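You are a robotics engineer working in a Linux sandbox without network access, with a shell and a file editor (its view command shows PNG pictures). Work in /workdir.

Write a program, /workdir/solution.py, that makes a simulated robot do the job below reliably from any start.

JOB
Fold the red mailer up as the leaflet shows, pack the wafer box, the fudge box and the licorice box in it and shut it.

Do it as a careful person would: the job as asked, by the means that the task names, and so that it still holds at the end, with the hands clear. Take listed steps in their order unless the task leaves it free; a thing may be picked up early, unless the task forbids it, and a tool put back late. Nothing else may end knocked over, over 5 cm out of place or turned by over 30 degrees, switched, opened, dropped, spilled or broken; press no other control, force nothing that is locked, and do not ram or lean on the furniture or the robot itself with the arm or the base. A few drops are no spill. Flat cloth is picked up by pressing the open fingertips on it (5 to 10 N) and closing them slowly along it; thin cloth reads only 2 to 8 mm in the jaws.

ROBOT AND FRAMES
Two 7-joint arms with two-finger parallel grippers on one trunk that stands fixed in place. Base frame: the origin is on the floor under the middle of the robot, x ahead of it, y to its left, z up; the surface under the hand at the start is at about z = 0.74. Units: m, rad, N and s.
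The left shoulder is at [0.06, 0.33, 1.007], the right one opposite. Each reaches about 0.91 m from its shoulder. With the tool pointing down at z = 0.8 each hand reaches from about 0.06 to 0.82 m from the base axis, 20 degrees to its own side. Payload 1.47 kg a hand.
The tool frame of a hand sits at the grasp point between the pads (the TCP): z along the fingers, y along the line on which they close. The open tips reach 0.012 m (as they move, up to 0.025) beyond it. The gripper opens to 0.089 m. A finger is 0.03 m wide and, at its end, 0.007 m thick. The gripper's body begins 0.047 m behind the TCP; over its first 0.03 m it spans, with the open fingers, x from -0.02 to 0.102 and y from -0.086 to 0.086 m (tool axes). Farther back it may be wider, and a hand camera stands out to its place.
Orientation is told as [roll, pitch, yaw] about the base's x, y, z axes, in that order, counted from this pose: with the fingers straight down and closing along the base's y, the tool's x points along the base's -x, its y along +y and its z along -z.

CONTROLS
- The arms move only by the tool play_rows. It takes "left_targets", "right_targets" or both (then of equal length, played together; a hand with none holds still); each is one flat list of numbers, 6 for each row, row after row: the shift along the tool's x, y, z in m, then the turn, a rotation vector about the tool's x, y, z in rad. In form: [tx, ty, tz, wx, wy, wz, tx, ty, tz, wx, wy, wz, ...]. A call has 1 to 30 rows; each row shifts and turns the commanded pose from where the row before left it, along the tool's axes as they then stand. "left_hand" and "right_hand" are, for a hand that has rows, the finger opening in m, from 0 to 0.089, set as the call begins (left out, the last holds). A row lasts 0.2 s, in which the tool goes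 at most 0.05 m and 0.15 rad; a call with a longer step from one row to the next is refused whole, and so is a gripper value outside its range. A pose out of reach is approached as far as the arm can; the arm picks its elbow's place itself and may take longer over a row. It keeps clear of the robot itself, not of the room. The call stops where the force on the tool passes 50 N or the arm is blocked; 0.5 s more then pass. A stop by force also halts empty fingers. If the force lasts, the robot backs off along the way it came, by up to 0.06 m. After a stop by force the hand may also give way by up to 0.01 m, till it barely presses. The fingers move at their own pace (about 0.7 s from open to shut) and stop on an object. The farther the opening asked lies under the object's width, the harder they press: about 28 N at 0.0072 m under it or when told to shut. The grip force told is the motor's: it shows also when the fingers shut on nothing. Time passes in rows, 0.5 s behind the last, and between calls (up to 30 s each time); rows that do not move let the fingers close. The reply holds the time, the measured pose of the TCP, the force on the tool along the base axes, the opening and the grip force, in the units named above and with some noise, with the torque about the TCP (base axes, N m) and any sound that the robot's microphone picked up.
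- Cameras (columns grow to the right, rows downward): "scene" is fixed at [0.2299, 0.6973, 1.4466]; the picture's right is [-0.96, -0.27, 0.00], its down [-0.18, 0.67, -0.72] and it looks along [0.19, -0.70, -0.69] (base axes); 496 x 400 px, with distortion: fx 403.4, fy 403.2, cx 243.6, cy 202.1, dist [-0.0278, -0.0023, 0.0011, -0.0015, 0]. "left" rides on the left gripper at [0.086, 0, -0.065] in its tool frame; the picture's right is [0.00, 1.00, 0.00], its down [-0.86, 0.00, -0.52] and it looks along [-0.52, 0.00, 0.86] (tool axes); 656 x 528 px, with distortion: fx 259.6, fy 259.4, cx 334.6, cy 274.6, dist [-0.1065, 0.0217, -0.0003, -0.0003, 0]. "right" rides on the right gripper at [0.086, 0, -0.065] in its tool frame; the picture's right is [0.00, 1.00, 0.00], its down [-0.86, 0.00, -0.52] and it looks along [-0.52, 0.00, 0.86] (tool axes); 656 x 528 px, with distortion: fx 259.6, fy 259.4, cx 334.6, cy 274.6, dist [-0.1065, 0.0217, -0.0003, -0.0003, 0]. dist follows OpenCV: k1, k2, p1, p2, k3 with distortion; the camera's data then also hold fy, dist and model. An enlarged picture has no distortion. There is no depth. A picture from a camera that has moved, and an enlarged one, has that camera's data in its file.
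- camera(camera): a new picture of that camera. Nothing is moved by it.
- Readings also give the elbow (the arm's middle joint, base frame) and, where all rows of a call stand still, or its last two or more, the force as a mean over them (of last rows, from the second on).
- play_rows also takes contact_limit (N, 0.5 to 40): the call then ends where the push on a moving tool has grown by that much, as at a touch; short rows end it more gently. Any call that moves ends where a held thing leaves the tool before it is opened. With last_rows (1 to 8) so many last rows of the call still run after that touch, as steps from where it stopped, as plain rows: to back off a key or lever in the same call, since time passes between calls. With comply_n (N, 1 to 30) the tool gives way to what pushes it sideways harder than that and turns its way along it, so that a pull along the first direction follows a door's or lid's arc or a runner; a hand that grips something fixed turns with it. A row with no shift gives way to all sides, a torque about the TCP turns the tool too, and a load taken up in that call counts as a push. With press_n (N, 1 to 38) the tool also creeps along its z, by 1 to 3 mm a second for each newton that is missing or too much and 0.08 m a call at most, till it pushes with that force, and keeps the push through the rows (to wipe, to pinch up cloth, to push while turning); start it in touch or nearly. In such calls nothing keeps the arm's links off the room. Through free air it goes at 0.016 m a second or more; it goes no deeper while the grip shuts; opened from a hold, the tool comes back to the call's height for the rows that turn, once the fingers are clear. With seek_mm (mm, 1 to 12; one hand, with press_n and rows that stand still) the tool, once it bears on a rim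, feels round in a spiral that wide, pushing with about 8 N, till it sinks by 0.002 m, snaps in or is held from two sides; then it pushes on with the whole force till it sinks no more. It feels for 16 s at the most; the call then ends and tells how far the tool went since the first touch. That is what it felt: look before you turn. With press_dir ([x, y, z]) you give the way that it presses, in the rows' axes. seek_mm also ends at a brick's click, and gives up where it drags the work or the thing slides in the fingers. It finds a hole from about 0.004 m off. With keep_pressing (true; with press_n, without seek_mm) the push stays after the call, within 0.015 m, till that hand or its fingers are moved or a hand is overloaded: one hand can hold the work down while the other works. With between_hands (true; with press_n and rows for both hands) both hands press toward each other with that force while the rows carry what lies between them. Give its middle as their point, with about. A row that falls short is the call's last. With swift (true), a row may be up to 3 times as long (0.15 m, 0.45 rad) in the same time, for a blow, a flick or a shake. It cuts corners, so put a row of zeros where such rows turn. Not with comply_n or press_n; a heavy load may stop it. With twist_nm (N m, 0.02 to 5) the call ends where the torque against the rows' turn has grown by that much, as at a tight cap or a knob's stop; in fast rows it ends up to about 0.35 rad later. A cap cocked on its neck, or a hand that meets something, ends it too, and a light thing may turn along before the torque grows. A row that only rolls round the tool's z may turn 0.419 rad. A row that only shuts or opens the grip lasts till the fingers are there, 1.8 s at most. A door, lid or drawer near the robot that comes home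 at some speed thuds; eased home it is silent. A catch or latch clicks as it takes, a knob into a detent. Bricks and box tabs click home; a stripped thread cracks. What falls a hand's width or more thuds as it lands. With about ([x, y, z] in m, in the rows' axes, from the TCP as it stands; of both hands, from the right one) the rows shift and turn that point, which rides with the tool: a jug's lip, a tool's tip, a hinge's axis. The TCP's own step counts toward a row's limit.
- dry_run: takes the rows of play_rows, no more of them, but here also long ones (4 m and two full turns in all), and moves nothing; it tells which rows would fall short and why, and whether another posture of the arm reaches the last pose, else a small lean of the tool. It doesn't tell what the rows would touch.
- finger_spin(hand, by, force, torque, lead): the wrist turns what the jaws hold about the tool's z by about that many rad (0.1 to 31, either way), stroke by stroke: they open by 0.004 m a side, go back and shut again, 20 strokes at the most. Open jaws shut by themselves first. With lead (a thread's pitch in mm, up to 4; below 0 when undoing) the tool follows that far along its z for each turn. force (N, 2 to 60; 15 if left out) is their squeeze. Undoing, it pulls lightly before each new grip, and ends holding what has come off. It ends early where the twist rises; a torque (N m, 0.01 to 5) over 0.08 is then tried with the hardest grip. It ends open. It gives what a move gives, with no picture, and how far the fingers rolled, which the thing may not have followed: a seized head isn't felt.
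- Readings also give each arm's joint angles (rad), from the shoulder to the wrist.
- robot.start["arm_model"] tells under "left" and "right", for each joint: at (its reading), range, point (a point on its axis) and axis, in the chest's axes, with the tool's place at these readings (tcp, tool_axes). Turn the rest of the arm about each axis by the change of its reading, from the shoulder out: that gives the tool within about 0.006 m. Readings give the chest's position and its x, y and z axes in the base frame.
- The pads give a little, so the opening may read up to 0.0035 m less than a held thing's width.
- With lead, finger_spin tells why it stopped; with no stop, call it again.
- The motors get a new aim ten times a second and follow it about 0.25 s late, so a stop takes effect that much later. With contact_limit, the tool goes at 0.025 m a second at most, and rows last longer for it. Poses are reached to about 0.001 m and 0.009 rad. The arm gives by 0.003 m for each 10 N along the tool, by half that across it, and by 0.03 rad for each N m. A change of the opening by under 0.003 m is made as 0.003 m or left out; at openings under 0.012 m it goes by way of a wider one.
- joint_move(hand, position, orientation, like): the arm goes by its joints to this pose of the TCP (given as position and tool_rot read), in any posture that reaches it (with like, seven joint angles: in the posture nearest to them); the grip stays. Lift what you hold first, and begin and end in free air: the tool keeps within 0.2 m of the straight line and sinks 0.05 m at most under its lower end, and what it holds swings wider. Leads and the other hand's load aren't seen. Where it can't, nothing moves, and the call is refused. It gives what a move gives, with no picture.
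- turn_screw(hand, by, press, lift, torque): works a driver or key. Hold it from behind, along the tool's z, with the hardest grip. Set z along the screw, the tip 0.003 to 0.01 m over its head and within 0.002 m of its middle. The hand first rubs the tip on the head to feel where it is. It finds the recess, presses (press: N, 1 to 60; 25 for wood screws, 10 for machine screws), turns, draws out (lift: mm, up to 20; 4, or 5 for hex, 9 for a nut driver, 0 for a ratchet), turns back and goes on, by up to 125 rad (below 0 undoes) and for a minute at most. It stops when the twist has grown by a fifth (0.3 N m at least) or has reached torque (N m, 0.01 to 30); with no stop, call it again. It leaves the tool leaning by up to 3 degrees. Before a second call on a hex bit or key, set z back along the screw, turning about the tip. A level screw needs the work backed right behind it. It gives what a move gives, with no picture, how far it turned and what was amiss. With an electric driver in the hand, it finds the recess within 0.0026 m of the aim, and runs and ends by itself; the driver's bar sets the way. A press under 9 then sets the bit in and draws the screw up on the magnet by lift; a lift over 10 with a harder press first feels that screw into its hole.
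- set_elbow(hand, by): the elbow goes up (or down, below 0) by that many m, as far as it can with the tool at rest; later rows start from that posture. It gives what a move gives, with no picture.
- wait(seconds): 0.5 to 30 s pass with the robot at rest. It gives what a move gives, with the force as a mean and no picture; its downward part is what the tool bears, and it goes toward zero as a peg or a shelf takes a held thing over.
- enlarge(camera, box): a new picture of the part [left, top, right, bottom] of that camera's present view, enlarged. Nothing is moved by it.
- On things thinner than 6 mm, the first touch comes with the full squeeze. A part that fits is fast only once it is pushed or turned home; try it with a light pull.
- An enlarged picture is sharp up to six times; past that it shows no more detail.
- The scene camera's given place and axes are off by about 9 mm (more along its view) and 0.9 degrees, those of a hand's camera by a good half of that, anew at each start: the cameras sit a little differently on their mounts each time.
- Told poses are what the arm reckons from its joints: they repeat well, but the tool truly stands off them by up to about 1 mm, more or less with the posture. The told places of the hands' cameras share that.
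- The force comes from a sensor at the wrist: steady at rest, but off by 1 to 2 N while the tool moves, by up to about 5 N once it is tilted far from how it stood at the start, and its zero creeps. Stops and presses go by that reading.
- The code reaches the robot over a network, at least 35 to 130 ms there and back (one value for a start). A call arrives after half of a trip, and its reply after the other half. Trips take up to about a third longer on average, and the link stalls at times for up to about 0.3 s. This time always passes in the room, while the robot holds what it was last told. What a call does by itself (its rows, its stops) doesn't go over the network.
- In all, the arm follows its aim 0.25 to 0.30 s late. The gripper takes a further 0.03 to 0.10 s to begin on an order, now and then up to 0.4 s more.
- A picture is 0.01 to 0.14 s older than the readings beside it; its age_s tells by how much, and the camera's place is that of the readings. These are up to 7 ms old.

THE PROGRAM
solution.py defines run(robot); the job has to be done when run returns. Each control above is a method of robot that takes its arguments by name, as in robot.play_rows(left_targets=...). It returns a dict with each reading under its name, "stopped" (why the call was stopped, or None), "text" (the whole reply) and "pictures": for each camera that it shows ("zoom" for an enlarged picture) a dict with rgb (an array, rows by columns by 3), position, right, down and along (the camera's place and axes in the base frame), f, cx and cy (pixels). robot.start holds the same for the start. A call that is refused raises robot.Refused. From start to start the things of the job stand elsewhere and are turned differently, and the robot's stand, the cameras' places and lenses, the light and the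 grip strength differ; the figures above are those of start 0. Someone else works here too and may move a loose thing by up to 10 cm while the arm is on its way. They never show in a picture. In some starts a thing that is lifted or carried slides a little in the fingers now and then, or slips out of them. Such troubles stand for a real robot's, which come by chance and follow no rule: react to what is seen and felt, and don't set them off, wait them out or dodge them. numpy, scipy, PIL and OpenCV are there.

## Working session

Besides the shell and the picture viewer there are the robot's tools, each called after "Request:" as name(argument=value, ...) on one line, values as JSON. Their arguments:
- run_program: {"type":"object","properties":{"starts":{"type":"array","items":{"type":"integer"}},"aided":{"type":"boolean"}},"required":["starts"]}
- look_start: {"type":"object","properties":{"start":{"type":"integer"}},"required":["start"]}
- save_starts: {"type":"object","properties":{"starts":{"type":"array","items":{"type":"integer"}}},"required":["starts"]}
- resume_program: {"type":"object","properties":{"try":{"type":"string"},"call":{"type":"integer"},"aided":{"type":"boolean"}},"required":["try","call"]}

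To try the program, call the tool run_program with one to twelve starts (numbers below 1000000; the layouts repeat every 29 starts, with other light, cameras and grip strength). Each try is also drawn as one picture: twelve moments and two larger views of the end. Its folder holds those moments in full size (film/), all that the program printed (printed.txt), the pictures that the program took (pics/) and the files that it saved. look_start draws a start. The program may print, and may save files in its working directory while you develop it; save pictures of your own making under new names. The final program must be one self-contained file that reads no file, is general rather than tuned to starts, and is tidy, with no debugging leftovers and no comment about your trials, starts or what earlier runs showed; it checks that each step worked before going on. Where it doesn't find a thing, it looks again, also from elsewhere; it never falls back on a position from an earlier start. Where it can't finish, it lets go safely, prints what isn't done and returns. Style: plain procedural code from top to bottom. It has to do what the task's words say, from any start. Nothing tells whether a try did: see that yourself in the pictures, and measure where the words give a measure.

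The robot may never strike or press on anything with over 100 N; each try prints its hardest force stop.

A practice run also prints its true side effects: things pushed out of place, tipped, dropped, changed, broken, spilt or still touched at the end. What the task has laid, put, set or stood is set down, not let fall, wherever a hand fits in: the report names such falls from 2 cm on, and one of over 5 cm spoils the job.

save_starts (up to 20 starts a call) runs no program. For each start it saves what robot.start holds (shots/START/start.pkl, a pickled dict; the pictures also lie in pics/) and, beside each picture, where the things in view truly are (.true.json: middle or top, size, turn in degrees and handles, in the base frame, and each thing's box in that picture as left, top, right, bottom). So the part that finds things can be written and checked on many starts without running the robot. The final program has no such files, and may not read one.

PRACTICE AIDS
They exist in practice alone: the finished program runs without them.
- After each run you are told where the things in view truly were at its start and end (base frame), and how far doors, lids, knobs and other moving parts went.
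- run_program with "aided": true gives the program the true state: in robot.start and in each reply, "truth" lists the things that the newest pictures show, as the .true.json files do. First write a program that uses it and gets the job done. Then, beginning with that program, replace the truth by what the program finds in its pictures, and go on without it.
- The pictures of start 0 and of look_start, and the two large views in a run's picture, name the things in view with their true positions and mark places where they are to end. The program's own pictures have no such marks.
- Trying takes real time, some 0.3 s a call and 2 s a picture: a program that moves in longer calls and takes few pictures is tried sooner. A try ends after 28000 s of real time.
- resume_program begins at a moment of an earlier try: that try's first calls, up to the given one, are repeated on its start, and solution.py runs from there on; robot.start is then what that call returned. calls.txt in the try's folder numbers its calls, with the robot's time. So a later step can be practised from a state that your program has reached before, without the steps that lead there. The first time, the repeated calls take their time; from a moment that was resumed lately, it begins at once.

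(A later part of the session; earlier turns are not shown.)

```bash
cd /workdir && sed -n 420,860p solution.py
```

```text
    """Every 5 mm round a panel: the point on both faces, one a little farther on, and the panel's middle."""
    corners, points = np.array(outline, float), []
    for start, end in zip(corners, np.roll(corners, -1, 0)):
        length = np.linalg.norm(end - start)
        for distance in np.arange(2.5, length - 1, 5):
            here, ahead = (start + (end - start) * d / length for d in (distance, distance + 1))
            points += [[*here, -1.5], [*here, 1.5], [*ahead, 0], [*corners.mean(0), 0]]
    return np.array(points)


def face_points(outline):
    grid = [(u, v) for u in range(-110, 280, 20) for v in range(-220, 221, 20)]
    return np.array([[u, v, 0] for u, v in grid if cv2.pointPolygonTest(np.float32(outline), (u, v), False) > 0])


PANELS = panels()
FACE = {name: face_points(panel[3]) for name, panel in PANELS.items()}
CORNERS = {name: np.array([[u, v, z] for u, v in panel[3] for z in (-1.5, 1.5)]) for name, panel in PANELS.items()}
RIM = {name: rim_points(panel[3]) for name, panel in PANELS.items()}


def panel_frames(fold):
    frames = {None: (np.eye(3), np.array([0, 0, 1.5]))}
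    for name, (parent, point, axis, _) in PANELS.items():
        rotation, origin = frames[parent]
        bend, point = turn(*fold[name] * np.array(axis)), np.array([*point, 0])
        frames[name] = rotation @ bend, origin + rotation @ (point - bend @ point)
    return frames


def panel_outlines(fold):
    frames = panel_frames(fold)
    return {name: np.array(PANELS[name][3]) @ frames[name][0][:, :2].T + frames[name][1] for name in PANELS}


# ---------------------------------------------------------------- pictures

def prepare(camera, picture):
    """An undistorted picture with its camera, and which of its pixels are red card and which are wood."""
    lens = np.array([[picture['f'], 0, picture['cx']], [0, picture.get('fy', picture['f']), picture['cy']], [0, 0, 1]])
    rgb = cv2.undistort(np.ascontiguousarray(picture['rgb']), lens, np.array(picture.get('dist', np.zeros(5)), float))
    rgb = cv2.GaussianBlur(rgb.astype(np.float32), (0, 0), 0.8)
    red, green, blue = rgb.transpose(2, 0, 1)
    redness, yellowness = (red - green) / (red + green + 12), (green - blue) / (green + blue + 12)
    card = (redness > 0.29) & (yellowness < 0.22)
    wood = (redness > 0.03) & (redness < 0.25) & (yellowness > 0.1) & (red > 45)
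    bare = cv2.morphologyEx(wood.astype(np.uint8), cv2.MORPH_OPEN, np.ones((5, 5)))
    return dict(camera=camera, lens=lens, rgb=rgb, card=card, wood=wood, contrast=red - 1.6 * green, vote=card - 1.5 * bare,
                position=np.array(picture['position']) * 1000 - TABLE,
                axes=np.array([picture['right'], picture['down'], picture['along']]))


def take(camera):
    return prepare(camera, S['robot'].camera(camera=camera)['pictures'][camera])


def project(shot, points, mount=None):
    """Pixels of world points. `mount` is how the camera sits off its told place: shift and turn."""
    mount = S['mount'][shot['camera']] if mount is None else mount
    seen = ((points - shot['position']) @ shot['axes'].T - mount[:3]) @ turn(*mount[3:])
    return np.clip((seen / np.maximum(seen[..., 2:], 5)) @ shot['lens'][:2].T, -8000, 8000)


def pixel_values(image, pixels):
    flat = pixels.reshape(-1, 2)
    columns, rows = np.round(flat).astype(int).T
    inside = (columns >= 0) & (rows >= 0) & (columns < image.shape[1]) & (rows < image.shape[0])
    values = np.zeros((len(flat),) + image.shape[2:], image.dtype)
    values[inside] = image[rows[inside], columns[inside]]
    return values.reshape(pixels.shape[:-1] + image.shape[2:])


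def on_panels(points, place, fold):
    """World positions of points that are given per panel, in the flat blank."""
    frames = panel_frames(fold)
    local = np.concatenate([part @ frames[name][0].T + frames[name][1] for name, part in points.items()])
    return local @ turn(z=place[2]).T + [place[0], place[1], 0]


def silhouette(shot, place, fold):
    mask = np.zeros(shot['card'].shape, np.uint8)
    corners = project(shot, on_panels(CORNERS, place, fold))
    for panel in np.split(corners, np.cumsum([len(part) for part in CORNERS.values()])[:-1]):
        cv2.fillConvexPoly(mask, cv2.convexHull((16 * panel).astype(np.int32)), 1, shift=4)
    return mask


def outline_matches(shot, place, fold, radius):
    """Model points on the mailer's silhouette, with the picture's edge found across from each."""
    points = on_panels(RIM, place, fold).reshape(-1, 4, 3)
    pixels, sight = project(shot, points), shot['position'] - points[:, 0]
    facing = np.sum((points[:, 1] - points[:, 0]) * sight, 1) / np.linalg.norm(sight, axis=1) / 3
    along = pixels[:, 2] - (pixels[:, 0] + pixels[:, 1]) / 2
    normal = along[:, ::-1] * [1, -1] / np.maximum(np.linalg.norm(along, axis=1, keepdims=True), 1e-6)
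    normal *= np.where(np.sum(normal * ((pixels[:, 0] + pixels[:, 1]) / 2 - pixels[:, 3]), 1) < 0, -1, 1)[:, None]
    face = (np.sum(normal * (pixels[:, 1] - pixels[:, 0]), 1) > 0).astype(int)
    point = pixels[np.arange(len(face)), face]
    mask = silhouette(shot, place, fold)
    free = pixel_values(mask, point + 1.5 * normal) + pixel_values(mask, point + 4 * normal) == 0
    index = np.flatnonzero(free & (np.abs(facing) > 0.2))
    if not len(index):
        return index, np.zeros((0, 2)), np.zeros((0, 2))
    point, normal = point[index], normal[index]
    steps = np.arange(-radius - 2, radius + 2.5, 0.5)
    line = (point[:, None] + steps[:, None] * normal[:, None]).astype(np.float32)
    profile = cv2.remap(shot['contrast'], line, None, cv2.INTER_LINEAR)
    fall = (profile[:, :-4] - profile[:, 4:]) * pixel_values(shot['card'], line[:, 2:-2] - 2.5 * normal[:, None])
    fall = fall * pixel_values(shot['wood'], line[:, 2:-2] + 3 * normal[:, None])
    peak = np.argmax(fall[:, 2:-2] * (1 - 0.3 * np.abs(steps[4:-4]) / radius), 1) + 2
    near = peak[:, None] + np.arange(-2, 3)
    weight = np.maximum(np.take_along_axis(profile[:, :-4] - profile[:, 4:], near, 1), 1e-3) ** 2
    offset = np.sum(weight * steps[near + 2], 1) / weight.sum(1)
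    good = fall[np.arange(len(peak)), peak] > 12
    return (4 * index + face[index])[good], normal[good], (point + offset[:, None] * normal)[good]


def refine(shots, place, fold, slack, cameras=()):
    """Fit the place, the creases in `slack` (name: leeway) and the named cameras' mounts to the outline.

    Gives the place, the folds and, for each picture, how many points of the outline fit it to a pixel.
    """
    def unpack(x):
        mounts = dict(S['mount'], **dict(zip(cameras, x[3 + len(slack):].reshape(-1, 6))))
        return x[:3], dict(fold, **dict(zip(slack, x[3:]))), mounts

    def misses(x):
        place, fold, mounts = unpack(x)
        points = on_panels(RIM, place, fold)
        return [np.sum(normal * (project(shot, points[index], mounts[shot['camera']]) - edge), 1)
                for shot, (index, normal, edge) in zip(shots, matches)]
    prior = np.concatenate([place, [fold[name] for name in slack], np.zeros(6 * len(cameras))])
    leeway = np.concatenate([[2, 2, 0.8], list(slack.values()), np.tile([8, 8, 10, 0.7, 0.7, 0.7], len(cameras))])
    x = np.concatenate([prior[:3 + len(slack)]] + [S['mount'][camera] for camera in cameras])
    for radius in (14, 14, 14, 8, 8, 5, 3, 3):
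        place, bent, S['mount'] = unpack(x)
        matches = [outline_matches(shot, place, bent, radius) for shot in shots]
        for _ in range(2):
            miss = np.concatenate(misses(x))
            jacobian = np.stack([(np.concatenate(misses(x + 0.05 * unit)) - miss) / 0.05 for unit in np.eye(len(x))], 1)
            weight, spread = 0.1 / (1 + (4 * miss / radius) ** 2), np.maximum(leeway, 1.5 * np.abs(x - prior))
            information = jacobian.T @ (weight[:, None] * jacobian) + np.diag(spread ** -2.0)
            x = x - np.linalg.solve(information, jacobian.T @ (weight * miss) + (x - prior) / spread ** 2)
    place, bent, S['mount'] = unpack(x)
    return place, bent, [np.sum(np.abs(miss) < 1) for miss in misses(x)]


def agreement(shots, place, fold):
    """How well a shape explains the pictures: the red that it covers counts for it and the wood against it."""
    return sum(np.sum(silhouette(shot, place, fold) * shot['vote']) / max(shot['card'].sum(), 3000) for shot in shots)


def search(shots, fold, xs, ys, yaws):
    """The place on this grid at which the most of the mailer falls on red and the least on wood."""
    spots = np.array([[x, y, 0] for x in xs for y in ys])
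    scores = [sum(pixel_values(shot['vote'], project(shot, spots[:, None] + on_panels(FACE, (0, 0, yaw), fold))).sum(1)
                  for shot in shots) for yaw in yaws]
    k, spot = np.unravel_index(np.argmax(scores), np.shape(scores))
    return np.array([*spots[spot, :2], yaws[k]])


def fit_mailer(shots, place, creases):
    """Place and folds that fit the pictures, from this place on; the named creases may have changed a lot.

    With its back wall half up, the mailer may have rocked over onto its lid.
    """
    rocked = [dict(S['fold'], floor=tilt) for tilt in (0, S['fold']['back'] * (10 < S['fold']['back'] < 65))]
    fold = max(rocked, key=lambda fold: agreement(shots, place, fold))
    slack = {name: 5 for name, outline in panel_outlines(fold).items() if outline[:, 2].max() > 4}
    if creases:
        place = refine(shots, place, fold, slack)[0]
    for name in creases:
        fold[name] = max([fold[name], *range(0, 124, 4)],
                         key=lambda a: agreement(shots, place, dict(fold, **{name: a})) - 2e-4 * abs(a - S['fold'][name]))
    return refine(shots, place, fold, dict(slack, **dict.fromkeys(creases, 12)))


def locate(shots, creases):
    """Take the mailer's place and folds from these pictures. False if they do not show it well."""
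    fits = [fit_mailer(shots, S['place'], creases)]
    x, y, yaw = S['place']
    around = np.arange(-143, 144, 13)
    guess = search(shots, S['fold'], x + around, y + around, yaw + np.arange(-40, 41, 5))
    if np.linalg.norm((guess - fits[0][0]) / (10, 10, 4)) > 1:
        fits.append(fit_mailer(shots, guess, creases))
    scores = [agreement(shots, place, fold) + sum(fitting) / 3000 for place, fold, fitting in fits]
    place, fold, fitting = fits[int(scores[-1] > scores[0] + 0.03)]
    votes = np.concatenate([shot['vote'][silhouette(shot, place, fold) > 0] for shot in shots])
    if sum(fitting) < 25 or np.sum(votes < 0) > 0.35 * np.sum(votes > 0):
        return False
    S['place'], S['fold'] = place, fold
    return True


# ---------------------------------------------------------------- the boxes and the table

BOXES = {'licorice': dict(size=(60, 40, 18), tint=(-0.56, 0.2)),
         'fudge': dict(size=(70, 44, 20), tint=(-0.08, 0.8)),
         'wafer': dict(size=(95, 44, 18), tint=(-0.52, -0.63))}


def from_above(shot, image, xs, ys, z=0):
    """The image laid out on a level plane: a row for each y and a column for each x."""
    return pixel_values(image, project(shot, np.stack(np.broadcast_arrays(xs, ys[:, None], z), -1)))


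def box_votes(shot, name):
    """Where a picture has this box's own colour, and how much more each pixel is like its print than like other things."""
    logs = np.log(shot['rgb'] + 6)
    tints = logs[..., :2] - logs[..., 1:]
    tints = tints - np.median(tints[shot['wood']], axis=0)
    white, table, board = np.array([(-0.16, -0.32), (0, 0), (-0.03, 0.18)])
    off = lambda tint: np.linalg.norm((tints - tint) * (2.5, 1), axis=2)
    blend = lambda tint: np.clip((tints - white) @ (tint - white) / np.sum((tint - white) ** 2), 0, 1.3)
    off_print = {key: off(white + blend(box['tint'])[..., None] * (box['tint'] - white)) for key, box in BOXES.items()}
    off_rest = np.min([off(table), off(board)] + [off_print[key] + 0.15 for key in BOXES], axis=0)
    likeness = np.clip((off_rest - off_print[name]) / 0.1 + 0.15, -0.3, 1)
    likeness[shot['card'] | (shot['rgb'][..., 0] < 60) & (blend(BOXES[name]['tint']) < 0.3)] = -0.3
    return (np.linalg.norm(tints - BOXES[name]['tint'], axis=2) < 0.35) & ~shot['card'], likeness


def box_mask(shot, box):
    """A box is given as its middle, its yaw and its length, width and height as it lies."""
    corners = np.array([[u, v, z] for u in (-0.5, 0.5) for v in (-0.5, 0.5) for z in (-0.5, 0.5)]) * box[4:]
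    outline = cv2.convexHull((16 * project(shot, corners @ turn(z=box[3]).T + box[:3])).astype(np.int32))
    return cv2.fillConvexPoly(np.zeros(shot['card'].shape, np.uint8), outline, 1, shift=4) > 0


def by_mailer(box):
    """The u and v of a box, and whether that is inside the mailer's walls."""
    u, v, _ = to_mailer((box[:3], DOWN))[0]
    return np.array([u, v]), abs(u) < 52 and abs(v) < 90


def find_box(shots, name, on_edge=False):
    """A box that lies on the board, the table, the mailer's floor or another box; None if the pictures do not show it."""
    votes = [box_votes(shot, name) for shot in shots]
    xs, ys = np.arange(S['table'][0], 950, 4), np.arange(-560, 500, 4)
    seen = [cv2.blur(from_above(shot, own.astype(np.float32), xs, ys, 22), (11, 11))
            for shot, (own, _) in zip(shots, votes)]
    row, column = np.unravel_index(np.argmax(sum(seen)), seen[0].shape)
    views = [(shot, likeness) for shot, (_, likeness), share in zip(shots, votes, seen) if share[row, column] > 0.15]
    if not views:
        return None
    score = lambda box: sum(likeness[box_mask(shot, box)].sum() for shot, likeness in views)
    x, y, (length, width, height) = xs[column], ys[row], BOXES[name]['size']
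    floors = {3: 1, 23: 1} if by_mailer(np.array([x, y, 0]))[1] else {9: 1, 0: 0.97, 28: 0.94}
    sizes = {(length, width, height): 1, (length, height, width): 0.9 * on_edge, (width, height, length): 0.85 * on_edge}
    fits = []
    for floor, size in [(floor, size) for floor in floors for size in sizes if sizes[size]]:
        box = max((np.array([x + dx, y + dy, floor + size[2] / 2, yaw, *size])
                   for yaw in range(0, 180, 15) for dx in (-9, 0, 9) for dy in (-9, 0, 9)), key=score)
        for step in (6, 6, 4, 4, 2, 2, 2, 1, 1, 1, 0.5, 0.5):
            for way in (np.eye(7)[3], *np.pad(turn(z=box[3]).T[:2], ((0, 0), (0, 4)))):
                box = max((box, box + step * way, box - step * way), key=score)
        fits.append((score(box) * floors[floor] * sizes[size], box))
    best, box = max(fits, key=lambda fit: fit[0])
    return box if best > 0.3 * sum(box_mask(shot, box).sum() for shot, _ in views) else None


def crowded(shot, box):
    """Whether a picture from above shows another box where a finger has to go beside this one."""
    strips = [[along, side * (box[5] / 2 + out), 0]
              for along in range(-20, 21, 4) for side in (-1, 1) for out in range(9, 28, 3)]
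    pixels = project(shot, np.array(strips) @ turn(z=box[3]).T + [box[0], box[1], 25])
    return max(np.mean(pixel_values(box_votes(shot, name)[1], pixels) > 0.5) for name in BOXES) > 0.07


def table_limits(shots):
    """The x of the table's near edge, and of the nearest thing that stands behind the mailer."""
    xs, ys = np.arange(60, 1000, 3), np.arange(-300, 500, 6)
    contrast, blocked = np.zeros(len(xs)), 0
    for shot in shots:
        colours, wood = from_above(shot, shot['rgb'], xs, ys), from_above(shot, shot['wood'], xs, ys)
        change = np.linalg.norm(np.roll(np.log(colours + 6), -2, 1) - np.roll(np.log(colours + 6), 2, 1), axis=2)
        mailer = from_above(shot, silhouette(shot, S['place'], S['fold']), xs, ys) > 0
        usable = np.roll(wood, -2, 1) & np.roll((colours[..., 0] > 0) & ~mailer, 6, 1)
        contrast += np.tanh([3 * np.median(change[rows, k]) if rows.sum() > 25 else 0
                             for k, rows in enumerate(usable.T)]) ** 2
        blocked = blocked + np.where(wood | mailer, -1, colours[..., 0] > 45)
    blocked = cv2.erode((blocked > 0).astype(np.uint8), np.ones((5, 5)))[(ys > 60) & (ys < 340)].any(0)
    behind = xs[blocked & (xs > S['place'][0] + 100)]
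    return xs[np.argmax(contrast * (xs < S['place'][0] - 40))], np.min(behind, initial=1000) - 6


# ---------------------------------------------------------------- looking

def look(hand, *creases):
    """See where the mailer lies and how the named creases stand, with every camera that has a view."""
    shots = [take(camera) for camera in CAMERAS if camera in ('scene', hand) or measured(camera)[0][2] > 230]
    S['held at'] = {side: measured(side)[0] for side in SIDE}
    if not locate(shots, creases):
        raise RuntimeError('the mailer was lost from sight')
    return shots


def look_round(creases):
    """Look with both hands parked. If that does not show the mailer, look from elsewhere and doubt every crease."""
    shots = [take(camera) for camera in CAMERAS]
    for hand, yaw in ((LEFT, 20), (RIGHT, -20), (LEFT, -60), (None, 0)):
        if locate(shots, creases):
            return
        if hand:
            swing_to(hand, [to_mailer(viewpoint(S['place'], yaw, 20, 470))])
            shots, creases = shots + [take(hand)], [name for name in PANELS if name != 'floor']
            withdraw(hand)
    raise RuntimeError('the mailer was not found again')


def ear_angle(shot, name):
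    """The angle of an ear that is folded in: its top edge shows as a striped line on red. Else that of one that is not."""
    card = shot['card'].astype(np.uint8)
    stripe = cv2.dilate(cv2.morphologyEx(card, cv2.MORPH_BLACKHAT, np.ones((11, 11))), np.ones((3, 3)))
    edge = {name: np.linspace([*PANELS[name][3][4], 0], [*PANELS[name][3][5], 0], 12)}
    edge[name] = np.concatenate([edge[name], np.linspace([*PANELS[name][3][3], 0], [*PANELS[name][3][4], 0], 12)])
    pixels = lambda angle: project(shot, on_panels(edge, S['place'], dict(S['fold'], **{name: angle})))
    shares = {angle: pixel_values(stripe, pixels(angle)).mean() for angle in range(60, 125, 3)}
    return max(shares, key=shares.get) if max(shares.values()) > 0.45 else -10


def viewpoint(target, yaw, tilt, distance):
    """The hand's pose (world frame) in which its camera looks at this x and y of the table, tilted toward `yaw`."""
    rotation = turn(z=yaw) @ aim(0, 31 - tilt)
    return np.array([target[0], target[1], 0]) - rotation @ (distance * np.array([-0.52, 0, 0.86]) + [86, 0, -65]), rotation


def seek_box(name):
    """Look straight down on a box: where it was last, else in the mailer and here and there on the table."""
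    near = S['table'][0]
    spots = [S['place'][:2], (near + 150, -100), (near + 150, -300), (near + 330, -220)]
    spots[:0] = [S['boxes'][name][:2]] if name in S['boxes'] else []
    for _ in range(8):
        if not spots:
            break
        spot = spots.pop(0)
        pose = max((viewpoint(spot, yaw, 0, 390) for yaw in (180, -90, 0)), key=lambda pose: best_posture(RIGHT, [pose])[1])
        rise(RIGHT)
        swing_to(RIGHT, [to_mailer(pose)])
        shot = take(RIGHT)
        box = find_box([shot], name, on_edge=True)
        if box is not None:
            S['boxes'][name] = box
            if np.linalg.norm(box[:2] - spot) < 35:
                return shot
            spots.insert(0, box[:2])
    raise RuntimeError(f'the {name} box was not seen')


def survey():
    """Find the flat mailer, look at it from all sides to learn how the cameras sit, and find the other things."""
    shots = [prepare(camera, picture) for camera, picture in S['robot'].start['pictures'].items()]
    for _ in range(4):
        place = search(shots, S['fold'], np.arange(200, 800, 20), np.arange(-200, 450, 20), np.arange(-180, 180, 8))
        S['mount'] = {camera: np.zeros(6) for camera in CAMERAS}
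        S['place'], _, fitting = refine(shots, place, S['fold'], {}, CAMERAS)
        middle, views, overviews = to_world(([60, 0, 0], DOWN))[0], [], []
        for hand in (LEFT, RIGHT) if sum(fitting) > 200 else ():
            withdraw(OTHER[hand])
            poses = [viewpoint(middle, SIDE[hand] * yaw, tilt, distance) for yaw, tilt, distance in (
                (20, 25, 310), (-90, 25, 330), (180, 35, 280), (90, 30, 300), (-40, 45, 390), (-80, 45, 390))]
            poses = [pose for pose in poses if np.linalg.norm((pose[0] - measured(OTHER[hand])[0])[:2]) > 190]
            for pose in [pose for pose in poses if best_posture(hand, [pose])[1] > 0.2][:4]:
                swing_to(hand, [to_mailer(pose)])
                views.append(take(hand))
                overviews += [take('scene')] if hand == LEFT else []
        withdraw(RIGHT)
        withdraw(LEFT)
        overview = max(overviews + [take('scene')], key=lambda shot: shot['card'].sum())
        shots = [overview, take(LEFT), take(RIGHT)]
        S['place'], _, fitting = refine(shots + views, S['place'], S['fold'], {}, CAMERAS)
        if views and min(fitting[1:]) > 60:
            S['table'] = table_limits(views + shots)
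            boxes = {name: find_box(views[-2:] + shots, name) for name in BOXES}
            S['boxes'] = {name: box for name, box in boxes.items() if box is not None}
            return
    raise RuntimeError('the flat mailer was not found')


# ---------------------------------------------------------------- sliding the mailer

def room(place, x_low, x_high, reach):
    """How far the mailer at `place` stays inside its limits and off the boxes and the board round them."""
    gaps = [place[0] - x_low, x_high - place[0]]
    for box in S['boxes'].values():
        u, v, _ = turn(z=-place[2]) @ [box[0] - place[0], box[1] - place[1], 0]
        for low, high in (((-53, -230), (53, 0)), ((-15, -reach), (15, 0)), ((-114, -137), (214, 0))):
            gaps.append(np.hypot(*(np.clip((u, v), low, high) - (u, v))) - 80)
    return min(gaps)


def slide_to(best, x_low, x_high, reach=230):
    """Slide the mailer, under the left hand's spread fingers, to a free place near best = (x, y, yaw)."""
    x_high = max(x_high, x_low + 20)
    free = lambda place: room(place, x_low, x_high, reach)
    places = [np.array([x, y, yaw]) for x in np.linspace(x_low + 10, x_high - 10, 7)
              for y in range(140, 300, 10) for yaw in range(-15, 11, 5)]
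    goal = min(places, key=lambda place: np.linalg.norm((place - best) / (40, 40, 10)) + max(0, 9 - free(place)))

    def way():
        """The fingers slip a little, and turn the mailer only while it slides, so a turn makes a detour."""
        miss = goal - S['place']
        miss = miss / max(1, np.hypot(*miss[:2]) / 110, abs(miss[2]) / 30)
        shift = turn(z=-S['place'][2]) @ [miss[0], miss[1], 0] * (1.1 + 5 / max(5, np.hypot(*miss[:2])))
        detour = np.clip(2.5 * abs(miss[2]) - np.hypot(*miss[:2]) / 3, 0, 50)
        end = np.array([shift[0], shift[1], 1.1 * miss[2]])
        return [end * part + [0, detour * sin(180 * part), 0] for part in np.linspace(0, 1, 7)[1:]]
    for tries in range(8):
        miss, spare = goal - S['place'], tries or 6
        if np.hypot(*miss[:2]) < 23 + 2 * spare and abs(miss[2]) < 5 + spare / 2 and free(S['place']) > -spare:
            withdraw(LEFT)
            return
        overhangs = S['fold']['front'] < 30 and S['place'][0] - 190 * sin(S['place'][2]) < S['table'][0] + 55
        pin(LEFT, 0, 60 if overhangs else 190, aim(90), spread=74, newtons=20, then=way())
        start, places = shifted(LEFT), way()
        move(LEFT, [carried(place, start) for place in places], step=7, press_n=20)
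        S['place'] = S['place'] + 0.88 * turn(z=S['place'][2]) @ places[-1]
        rise(LEFT)
        look(LEFT)
    raise RuntimeError('the mailer would not slide to the working place')


# ---------------------------------------------------------------- folding

def peel(hand, edge, facing, radius, push, start, top):
    """Lift a panel off the table by its free edge: push against the edge and go up round the crease.

    `edge` is the point in the flat blank, `facing` the edge's direction, `radius` its distance from the
    crease and `start` the crease's present angle. True if the edge still bears on the finger at `top`.
    """
    outward, back, rotation = turn(z=facing)[:, 0], turn(z=90 * round(facing / 90))[:, 0], turn(z=facing) @ aim(0, -2)

    def at(out, z, a=0):
        return tip_at(*[*edge, z + radius * sin(a)] + out * outward - radius * (1 - cos(a)) * back, rotation, edge=1)
    if start > 24:
        move(hand, [at(15, -14, start)] + [at(-2, -14, a) for a in np.linspace(start, max(start, top), 4)], step=8)
        return True
    move(hand, [at(8, 40), at(6, 8)])
    touch(hand, at(6, -6), 2)
    floor = tip_now(hand, 1)[2] - min(8, radius * sin(start))
    move(hand, [at(6, floor + 0.8, start)])
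    if touch(hand, at(-10, floor + 0.8, start), 3, step=1):
        out = (to_mailer(measured(hand))[0] - at(0, 0, start)[0]) @ outward + 0.5
```

```bash
cd /workdir && sed -n 860,1306p solution.py
```

```text
        out = (to_mailer(measured(hand))[0] - at(0, 0, start)[0]) @ outward + 0.5
        move(hand, [at(out + 0.5, floor + 0.8, start), at(out, floor - 2, start)])
        arc = [to_world(at(out, floor - 2, a)) for a in start + (top - start) * np.linspace(0, 1, top // 2 - 1) ** 1.3]
        for rows in (arc[:1] * 13 + arc[:17], arc[17:]):
            if rows:
                play(hand, rows, press_n=push, press_dir=[float(x) for x in rotation.T @ -outward])
                S['target'][hand] = rows[-1]
            if force(hand) @ outward < 1.2:
                break
        S['target'][hand] = measured(hand)
    return force(hand) @ outward > 1.2


def lift_edge(hand, edge, facing, radius, push, crease, top):
    """Peel a panel till it stays off the table, then once more with the fingers well under its edge."""
    outward = turn(z=facing)[:, 0]
    for _ in range(8):
        start = max(S['fold'][crease], 0)
        ajar = radius * sin(start) > 4.5
        if peel(hand, edge, facing, radius, push, start, top if ajar else 34) and ajar:
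            return
        move(hand, [shifted(hand, *20 * outward), raised(shifted(hand, *35 * outward), 90)], slack=40)
        S['target'][hand] = measured(hand)
        look(hand, crease)
    raise RuntimeError(f'the {crease} panel did not come off the table')


def fold_front_wall():
    near, far = S['table']
    slide_to((470, 170, 0), near + 135, min(far - 285, 560))
    pin(LEFT, 15, -20, aim(180, 10, 35), newtons=28, brace=-10)
    over = [edge_at(180, 51.5 + 48 * cos(a) + 1.5 * sin(a), 68, 1.5 + 48 * sin(a) - 1.5 * cos(a), (a - 90) / 2)
            for a in range(90, 154, 7)]
    approach(RIGHT, [edge_at(180, 120, 20, z, -2) for z in (40, 0)] + over)
    lift_edge(RIGHT, (-114, -20), 180, 62.5, 13, 'front', 54)
    move(RIGHT, [shifted(RIGHT, du=20, dz=4)], step=5, slack=40)
    keep_up(LEFT)
    S['target'][RIGHT] = measured(RIGHT)
    move(RIGHT, over)
    wait(15)
    move(RIGHT, over[::-1] + [edge_at(180, 72, 68, 52, 0), edge_at(180, 82, 68, 120, 0)])
    S['fold'].update({'front': 87, 'left front ear': -15, 'right front ear': -15})


def start_back_wall():
    """Raise the back wall by the rear edge of a lid wing; farther out, the lid's crease would give first."""
    at = lambda a, under, lean: tip_at(53 + 144 * cos(a), 115, 144 * sin(a) - under, aim(19, 0, lean), edge=1)
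    up = [at(42, 8, 0), at(52, 9, 5), at(62, 10, 12), at(74, 12, 15), at(86, 12, 15)]
    near, far = S['table']
    slide_to((470, 170, 0), near + 60, min(far - 285, 495), reach=267 if far > 760 else 230)
    pin(RIGHT, 0, 45, aim(0, -8, -20), newtons=23)
    approach(LEFT, [at(0, -40, 0), at(0, 0, 0)] + up)
    lift_edge(LEFT, (195.7, 115), 19, 144, 9, 'back', 34)
    move(LEFT, up, step=10, slack=40)
    wait(3)
    move(LEFT, [shifted(LEFT, du=15, dv=50), shifted(LEFT, du=15, dv=110, dz=40)], slack=40)
    S['fold']['back'] = 35


def fold_back_wall():
    """Swing the half raised lid over by its end, then press the back wall well past upright."""
    def by_end(a, dz=0):
        radius, under = 219 - np.interp(a, [90, 140], [0, 25]), np.interp(a, [90, 140], [20, 0])
        lean = np.interp(a, [40, 80], [-10, -1]) - dz / 5
        return edge_at(0, 51.5 + radius * cos(a), -45, radius * sin(a) - under + dz, lean)
    on_lid = lambda r, a: edge_at(0, 51.5 + r * cos(a) + 1.5 * sin(a), -45, 1.5 + r * sin(a) - 1.5 * cos(a), 22)
    over = [on_lid(190, 135), on_lid(140, 134), on_lid(75, 138), on_lid(75, 149)]
    pin(RIGHT, 0.4 * S['fold']['floor'], -195, aim(90, 0, -10), spread=50)
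    start = S['fold']['back'] - 9
    swing = [by_end(a) for a in np.linspace(start, 135, 14)]
    approach(LEFT, [by_end(start, 60)] + swing + over)
    move(LEFT, swing, step=12)
    move(LEFT, over, step=12)
    wait(15)
    move(LEFT, [on_lid(80, 130), on_lid(190, 125), on_lid(260, 120)], step=20)
    S['fold'].update({'back': 86, 'left back ear': -8, 'right back ear': -8})


def slide_for_sides():
    near, far = S['table']
    slide_to((500, 170, 0), max(near + 60, 455), min(far - 175, 530), reach=267)


def pin_floor(hand):
    pin(hand, 0, 48 * SIDE[hand], aim(8 * SIDE[hand], -6, 8 * SIDE[hand]))


def fold_ear(hand, end):
    """Take the wall (end: 1 back, -1 front) between the fingers from the side, so that one folds its ear in."""
    sg = SIDE[hand]

    def at(inward, v, width, dz=0):
        rotation = aim(90 * sg, 0, sg * np.interp(v, [90, 122], [62, 56])) @ turn(z=10 * sg if end > 0 else 0)
        return tip_at(end * (53.5 - inward + width / 2), sg * v, 38 + dz, rotation, width, 1)
    push = [at(10, 120, 46), at(26, 108, 46), at(33, 90, 46), at(33, 83, 46)]
    away = [at(26, 72, 32), at(32, 85, 32), at(32, 110, 32), at(32, 165, 32, 25), at(32, 200, 32, 60)]
    approach(hand, [at(-40, 165, 46, 25), at(-40, 122, 46)] + push + [at(10.5, 64, 10)] + away, grip=46)
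    move(hand, [at(-40, 122, 46)])
    move(hand, push, step=8)
    for width, v in ((33, 72), (25, 66), (17, 64), (10, 64)):
        move(hand, [at(width + 0.5, v, width)] * 2, grip=width)
    wait(3)
    move(hand, away, step=12, grip=32)
    S['fold'][f"{hand} {'back' if end > 0 else 'front'} ear"] = 96


def fold_ears(hand):
    ears = {f'{hand} back ear': 1, f'{hand} front ear': -1}
    slide_for_sides()
    pin_floor(OTHER[hand])
    for name, end in ears.items():
        if S['fold'][name] < 70:
            fold_ear(hand, end)
    move(hand, [tip_at(0, 200 * SIDE[hand], 100, aim(90 * SIDE[hand], 0, 56 * SIDE[hand]))])
    shot = next(shot for shot in look(hand) if shot['camera'] == hand)
    S['fold'].update({name: ear_angle(shot, name) for name in ears})
    if min(S['fold'][name] for name in ears) < 70:
        raise RuntimeError(f'a {hand} ear did not stay in')


def raise_side(hand):
    """Peel the side flap up by its tab, which creases the inner wall, then swing the outer wall up."""
    sg = SIDE[hand]
    at = lambda v, z, lean, u=0: edge_at(90 * sg, v, -sg * u, z, lean)
    under = [at(200, 49, 2), at(184, 48, 2), at(166, 44, 2), at(186, 42, 30, -8), at(184, 40, 60, -8)]
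    up = [at(93.4 + 102 * cos(a), 1.5 + 102 * sin(a), 62, -16) for a in range(30, 106, 15)]
    away = [at(100, 135, 62, -16), at(215, 150, 62, -16), at(240, 200, 25, -16)]
    if hand == LEFT:
        slide_for_sides()
    pin_floor(OTHER[hand])
    approach(hand, [at(233, 40, -2), at(233, 0, -2)] + under + up + away)
    lift_edge(hand, (0, 227 * sg), 90 * sg, 64, 14, f'{hand} inner', 40)
    move(hand, under, step=8, slack=40)
    move(hand, up, step=14, slack=40)
    wait(3)
    move(hand, away, slack=40)
    S['fold'].update({f'{hand} outer': 48, f'{hand} top': 8, f'{hand} inner': 32})


def roll_side(hand):
    """Take the raised side between the fingers, fold its inner wall down and press the tab home."""
    sg = SIDE[hand]

    def at(width, v, z, tilt=0):
        rotation = aim(180, -np.interp(z, [35, 56], [38, 42]), sg * tilt)
        return tip_at(np.interp(z, [35, 56], [17, 5]), sg * (v + width / 2), z, rotation, width)
    stages = [(54, [(190, 150), (185, 90), (100, 104), (66, 104), (52, 92), (48, 76), (48, 56)]),
              (44, [(52, 42)]), (30, [(66, 34)]), (18, [(78, 31)] * 2)]
    if S['fold'][f'{hand} inner'] > 55:
        v = 55 + 63 * cos(S['fold'][f'{hand} outer'])
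        stages[0] = 54, [(v, 130, 25), (v, 68, 25), (65, 70, 25), (48, 56)]
    if S['fold'][f'{OTHER[hand]} outer'] > 75:
        pin_rim(OTHER[hand])
    else:
        pin_floor(OTHER[hand])
    approach(hand, [at(width, *point) for width, way in stages for point in way], grip=stages[0][0])
    for width, way in stages:
        move(hand, [at(width, *point) for point in way], step=10, grip=width)
    clicked = S['clicks'] = 0
    for width, most in ((9, 30), (6, 38), (10, 38), (7, 40)):
        v = 85.5
        move(hand, [at(width, v, 30)] * 4, grip=width, slack=45)
        for z in range(24, -20, -2):
            move(hand, [at(width, v, z)], slack=45)
            v += np.clip(0.3 * (sg * force(hand)[1] - 2), 0, 1)
            clicked += S['clicks'] > 0
            if clicked > 7 or force(hand)[2] > (33 if clicked > 2 else 39 if clicked else most):
                break
        if clicked:
            break
    S['target'][hand] = measured(hand)
    set_grip(hand, 24)
    move(hand, [shifted(hand, du=-48, dz=92), shifted(hand, du=-48, dv=70 * sg, dz=110)], step=20, slack=40)
    if not clicked:
        S['fold'].update({f'{hand} top': 36, f'{hand} inner': 74})
        raise RuntimeError(f'the {hand} tab did not click home')
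    S['fold'].update({f'{hand} {name}': 90 for name in ('outer', 'top', 'inner', 'front ear', 'back ear')})


def pin_rim(hand):
    sg = SIDE[hand]
    pin(hand, -22, 103.4 * sg, aim(-90 * sg, 0, 15 * sg), spread=34, z=60, newtons=24)


def fold_wing(hand):
    """Take the upright lid between the fingers from the side, so that one folds its wing in."""
    sg = SIDE[hand]

    def at(inward, v, width, dz=0):
        return tip_at(52.5 - inward + width / 2, sg * v, 132 + dz, aim(90 * sg, 0, 64 * sg), width, 1)
    push = [at(10, 118, 50), at(30, 102, 50), at(37, 82, 50), at(37, 75, 50)]
    away = [at(26, 64, 32), at(32, 77, 32), at(32, 102, 32), at(32, 170, 32, 25), at(32, 200, 32, 40)]
    pin_rim(OTHER[hand])
    approach(hand, [at(-25, 175, 50, 25), at(-25, 120, 50)] + push + [at(10.5, 56, 10)] + away, grip=50)
    move(hand, [at(-25, 160, 50), at(-25, 120, 50)])
    move(hand, push, step=8)
    for width, v in ((35, 64), (25, 58), (17, 56), (10, 56)):
        move(hand, [at(width + 0.5, v, width)] * 2, grip=width)
    wait(3)
    move(hand, away, step=12, grip=32)
    S['fold'][f'{hand} wing'] = 96


def fold_tuck():
    """Take the tuck flap from the side and roll it a little past square; it has to keep some spring to hold the lid."""
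    at = lambda a, v: tip_at(52 - 34 * sin(a), v, 164.6 + 34 * cos(a), turn(y=-a) @ aim(-90, 0, 73), 10)
    roll = [at(a, 54) for a in np.linspace(0, 106, 8)]
    pin_rim(RIGHT)
    approach(LEFT, [at(0, 130)] + roll + [at(50, 130)], grip=40)
    move(LEFT, roll[:1], step=15)
    set_grip(LEFT, 6)
    move(LEFT, roll)
    move(LEFT, [at(75, 54), at(52, 54)])
    set_grip(LEFT, 30)
    move(LEFT, [at(52, 130), at(52, 170)])
    S['fold']['tuck'] = 50


def shut_lid(hand):
    """Lead the lid down with its corner between the fingers, one holding the tuck flap in, then press it home."""
    sg = SIDE[hand]

    def inset(lid, lean, width):
        along, normal = np.array([sin(lid), -cos(lid)]), np.array([cos(lid), sin(lid)])
        flap = np.array([cos(lid + 116), sin(lid + 116)])
        return (1.5 + flap @ (width * np.array([cos(lean), sin(lean)]) - 1.5 * normal)) / (flap @ along)

    def at(lid, lean, width, back=None, du=0, dz=0):
        back = inset(lid, lean, width) if back is None else back
        u = 51.5 - (100 - back) * sin(lid) + 1.5 * cos(lid) - width / 2 * cos(lean)
        z = 64.6 + (100 - back) * cos(lid) + 1.5 * sin(lid) - width / 2 * sin(lean)
        return tip_at(u + du, 15 * sg, z + dz, aim(-90 * sg, -lean), width)
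    lead = [at(lid, max(0, lid - 32), 42) for lid in (0, 10, 20, 32, 45, 55, 60, 64, 68)]
    enter = [at(70, 18, 42, inset(68, 36, 42)), at(72, 0, 42, inset(68, 36, 42))]
    lower = [at(74, 0, 58, 36), at(76, 0, 58, 34), at(78, 0, 58, 32), at(84, 0, 58, 30)]
    pin_rim(OTHER[hand])
    approach(hand, [at(-3, 0, 48, dz=90)] + lead + enter + lower, grip=48)
    rotation, origin = panel_frames(S['fold'])['tuck']
    onto_flap = np.clip((rotation @ [253, 0, 0] + origin)[0] - 5.5, 10, 30)
    move(hand, [at(-3, 0, 48, du=onto_flap, dz=70)])
    move(hand, [at(-3, 0, 48, du=onto_flap, dz=32), at(-3, 0, 48, du=7, dz=16), at(-2, 0, 48)], step=6)
    if force(hand)[2] < 1.5:
        raise RuntimeError('the finger missed the tuck flap')
    move(hand, lead + enter, step=6, grip=42)
    move(hand, lower, step=6, grip=58)
    for lid in range(88, 100, 2):
        move(hand, [at(lid, 0, 58, 28)])
        if force(hand)[2] > 10:
            break
    wait(10)
    move(hand, [shifted(hand, dz=80)])
    S['fold'].update({'lid': 91, 'tuck': 89})


# ---------------------------------------------------------------- packing

def pick(name, by_ends=False):
    """Take a box, looking twice more on the way down. Near the mailer the camera keeps to the far side."""
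    box = S['boxes'][name].copy()
    width, height = box[4 if by_ends else 5], box[6]

    def over(dz):
        pose = tip_at(0, 0, box[2] + height / 2 - 10 + dz, aim(0, -18), width)
        return to_mailer(carried((*box[:2], box[3] + side), pose))
    beside, shots, margins = by_mailer(box)[0][1] > -290, [], {}
    for side in (90, 270) if by_ends else (0, 180):
        if not beside or sin(box[3] + side - S['place'][2]) > -0.2:
            margins[side] = best_posture(RIGHT, [to_world(over(130)), to_world(over(0))])[1]
    side = max(margins, key=margins.get)
    swing_to(RIGHT, [over(260 if beside else 130), over(0)])
    for dz, grip in ((130, 88), (45, min(width + 22, 88))):
        move(RIGHT, [over(dz)], grip=grip)
        shots.append(take(RIGHT))
        seen = find_box(shots, name)
        if seen is None or np.linalg.norm((seen - box)[:2]) > 15:
            raise RuntimeError(f'the {name} box had moved')
        box[:4] = *seen[:3], box[3] + wrap(seen[3] - box[3], 180)
    move(RIGHT, [over(30)])
    if touch(RIGHT, over(0), 5, step=4):
        if measured(RIGHT)[0][2] - over(0)[0][2] > 4:
            raise RuntimeError(f'the fingers were stopped on their way round the {name} box')
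        box[2] += 8
        move(RIGHT, [over(0)])
    set_grip(RIGHT, width - 3, 6)
    S['taken from'] = to_world(over(0))
    move(RIGHT, [over(110)])


def put_down(pose):
    """Set the held box down in the open, with the hand in about this pose."""
    swing_to(RIGHT, [raised(pose, 150), pose])
    move(RIGHT, [(pose[0] + [0, 0, 25], pose[1])])
    touch(RIGHT, (pose[0] - [0, 0, 3], pose[1]), 2)
    S['taken from'] = None
    set_grip(RIGHT, min(opening(RIGHT) + 12, 88))


def put_in(name, u, v, floor, yaw):
    """Carry the held box low over the side wall and lower it on its spot till it touches."""
    _, width, height = BOXES[name]['size']
    rotation = turn(0, -18 if yaw else 0) @ turn(z=yaw) @ aim(0, -18)
    at = lambda du, dv, z: tip_at(u + du, v + dv, z, rotation, width)
    low = floor + height - 10
    way = [at(-10, -230 - v, 125), at(-10, -180 - v, 90), at(-10, 0, 90), at(0, 0, 60), at(0, 0, low + 12)]
    swing_to(RIGHT, way + [raised(way[0], travel_height())])
    look(RIGHT)
    move(RIGHT, way[:3])
    if move(RIGHT, way[3:], step=4, contact_limit=4) and tip_now(RIGHT)[2] > 51:
        raise RuntimeError(f'the {name} box did not go into the mailer')
    touch(RIGHT, at(0, 0, low - 4), 2, step=1)
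    S['taken from'] = None
    move(RIGHT, [shifted(RIGHT, dz=1)] * 3, grip=width + 6)
    move(RIGHT, way[3:1:-1], step=15)
    move(RIGHT, way[:1])


def drag_box(box, shift):
    """Slide a box with the shut fingers on its top, the hand leaning off the lid. One that stands on edge tips over."""
    here, inside = by_mailer(box)
    u, v = here + 7 * shift / np.linalg.norm(shift)
    if inside:
        u, rotations = min(u, 10), [aim(0, -18)]
        pin_rim(LEFT)
    else:
        rotations = [aim(90, 0, -28)] if v > -200 else [aim(0, -18), aim(180, 18)]
    points = [(u, min(v, -180), 100), (u, v if inside else min(v, -170), 100), (u, v, box[2] + box[6] / 2 + 35),
              (u, v, 5), (*(u, v) + shift, 20)]
    ways = [[tip_at(*point, rotation, edge=1) for point in points] for rotation in rotations]
    way = max(ways, key=lambda way: best_posture(RIGHT, [to_world(pose) for pose in way])[1])
    approach(RIGHT, way + way[:1])
    move(RIGHT, way[1:3])
    if not touch(RIGHT, way[3], 2):
        raise RuntimeError('the fingers missed the box')
    move(RIGHT, [shifted(RIGHT)] * 3 + [shifted(RIGHT, *shift)], step=2 if inside else 6, slack=40, press_n=6)
    move(RIGHT, [raised(shifted(RIGHT), 110), way[0]], slack=40)
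    clear_hands()


def pack(name):
    """Bring a box to a free spot in the mailer from wherever it lies, also after a fall.

    Two boxes go side by side on the floor and the long one across them.
    """
    length, _, height = BOXES[name]['size']
    spots, open_spot = S['free spots'][:-1] or S['free spots'], np.array([-5, -230])
    for _ in range(7):
        shot, box = seek_box(name), S['boxes'][name]
        here, inside = by_mailer(box)
        nearest = min(spots, key=lambda spot: np.linalg.norm(spot[:2] - here))
        shift = (spots[-1][:2] if inside else open_spot) - here
        if box[6] > 30:
            across = turn(z=box[3] - S['place'][2])[:2, 1]
            drag_box(box, np.copysign(28, across @ shift) * across)
        elif inside and np.linalg.norm(nearest[:2] - here) < 13:
            S['free spots'].remove(nearest)
            return
        elif here[1] > -205:
            drag_box(box, shift)
        elif length < 75 and crowded(shot, box):
            pick(name, by_ends=True)
            put_down(tip_at(*open_spot, height - 10, turn(z=90) @ aim(0, -18), length))
            box[:2] = to_world(([*open_spot, 0], DOWN))[0][:2]
        else:
            pick(name)
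            put_in(name, *spots[0])
            box[:2] = to_world((spots[0][:3], DOWN))[0][:2]
    raise RuntimeError(f'the {name} box would not get to its spot')


# ---------------------------------------------------------------- the job

def clear_hands():
    """Put back a box that is still held, let go of the mailer and park both hands."""
    hand = RIGHT
    for tries in range(5):
        try:
            if tries:
                sidestep(hand)
            if S['taken from'] is not None:
                hand = RIGHT
                rise(RIGHT)
                put_down(to_mailer(S['taken from']))
            for hand in sorted(SIDE, key=lambda hand: measured(hand)[0][2], reverse=tries != 2):
                S['target'][hand] = measured(hand)
                if S['reading'][hand + '_gripper_force'] > 3 and 3 < opening(hand) < 70:
                    set_grip(hand, opening(hand) + 14)
                withdraw(hand)
            return
        except RuntimeError as trouble:
            print(f'Trouble while parking the hands: {trouble}.')
    raise RuntimeError('the hands could not be parked')


def carry_out(words, action, arguments, angles):
    """Do a step and look at what came of it, again if need be. `angles`: the least that its creases must keep."""
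    for _ in range(4):
        try:
            action(*arguments)
            finished = True
        except RuntimeError as trouble:
            print(f'Trouble while trying to {words}: {trouble}.')
            finished = False
        clear_hands()
        look_round(angles)
        if (finished or angles) and all(S['fold'][name] >= least for name, least in angles.items()):
            return
    raise RuntimeError('four tries were not enough')


def begin(robot):
    start = robot.start
    S.update({'robot': robot, 'reading': start, 'arm_model': start['arm_model'],
              'chest': np.array(start['chest position']) * 1000 - TABLE,
              'mount': {camera: np.zeros(6) for camera in CAMERAS},
              'place': np.zeros(3), 'fold': dict.fromkeys(PANELS, 0.0), 'clicks': 0,
              'free spots': [(5, 29, 3, 0), (5, -29, 3, 0), (0, 0, 25, 90)], 'taken from': None})
    S['target'] = {hand: measured(hand) for hand in SIDE}


STEPS = [('fold up the front wall', fold_front_wall, (), {'front': 76}),
         ('lift the back wall', start_back_wall, (), {'back': 18}),
         ('fold up the back wall', fold_back_wall, (), {'back': 76}),
         *[(f'fold in the {hand} ears', fold_ears, (hand,), {}) for hand in (RIGHT, LEFT)],
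         *[(f'raise the {hand} side', raise_side, (hand,), {f'{hand} outer': 28}) for hand in (LEFT, RIGHT)],
         *[(f'roll the {hand} side in', roll_side, (hand,), {f'{hand} outer': 78}) for hand in (RIGHT, LEFT)],
         *[(f'pack the {name} box', pack, (name,), {}) for name in BOXES],
         ('fold the right wing', fold_wing, (RIGHT,), {'right wing': 75}),
         ('fold the tuck flap', fold_tuck, (), {'tuck': 30}),
         ('fold the left wing', fold_wing, (LEFT,), {'left wing': 75}),
         ('shut the lid', shut_lid, (LEFT,), {'lid': 76, 'tuck': 0})]


def run(robot):
    begin(robot)
    left_to_do = list(STEPS)
    try:
        survey()
        while left_to_do:
            carry_out(*left_to_do[0])
            del left_to_do[0]
        print('The mailer is folded, packed and shut.')
    except (RuntimeError, ValueError, robot.Refused) as trouble:
        print(f'Giving up: {trouble}. Not done: {", ".join(step[0] for step in left_to_do)}.')
        try:
            clear_hands()
        except (RuntimeError, robot.Refused) as trouble:
            print(f'The hands are not both parked: {trouble}.')
```

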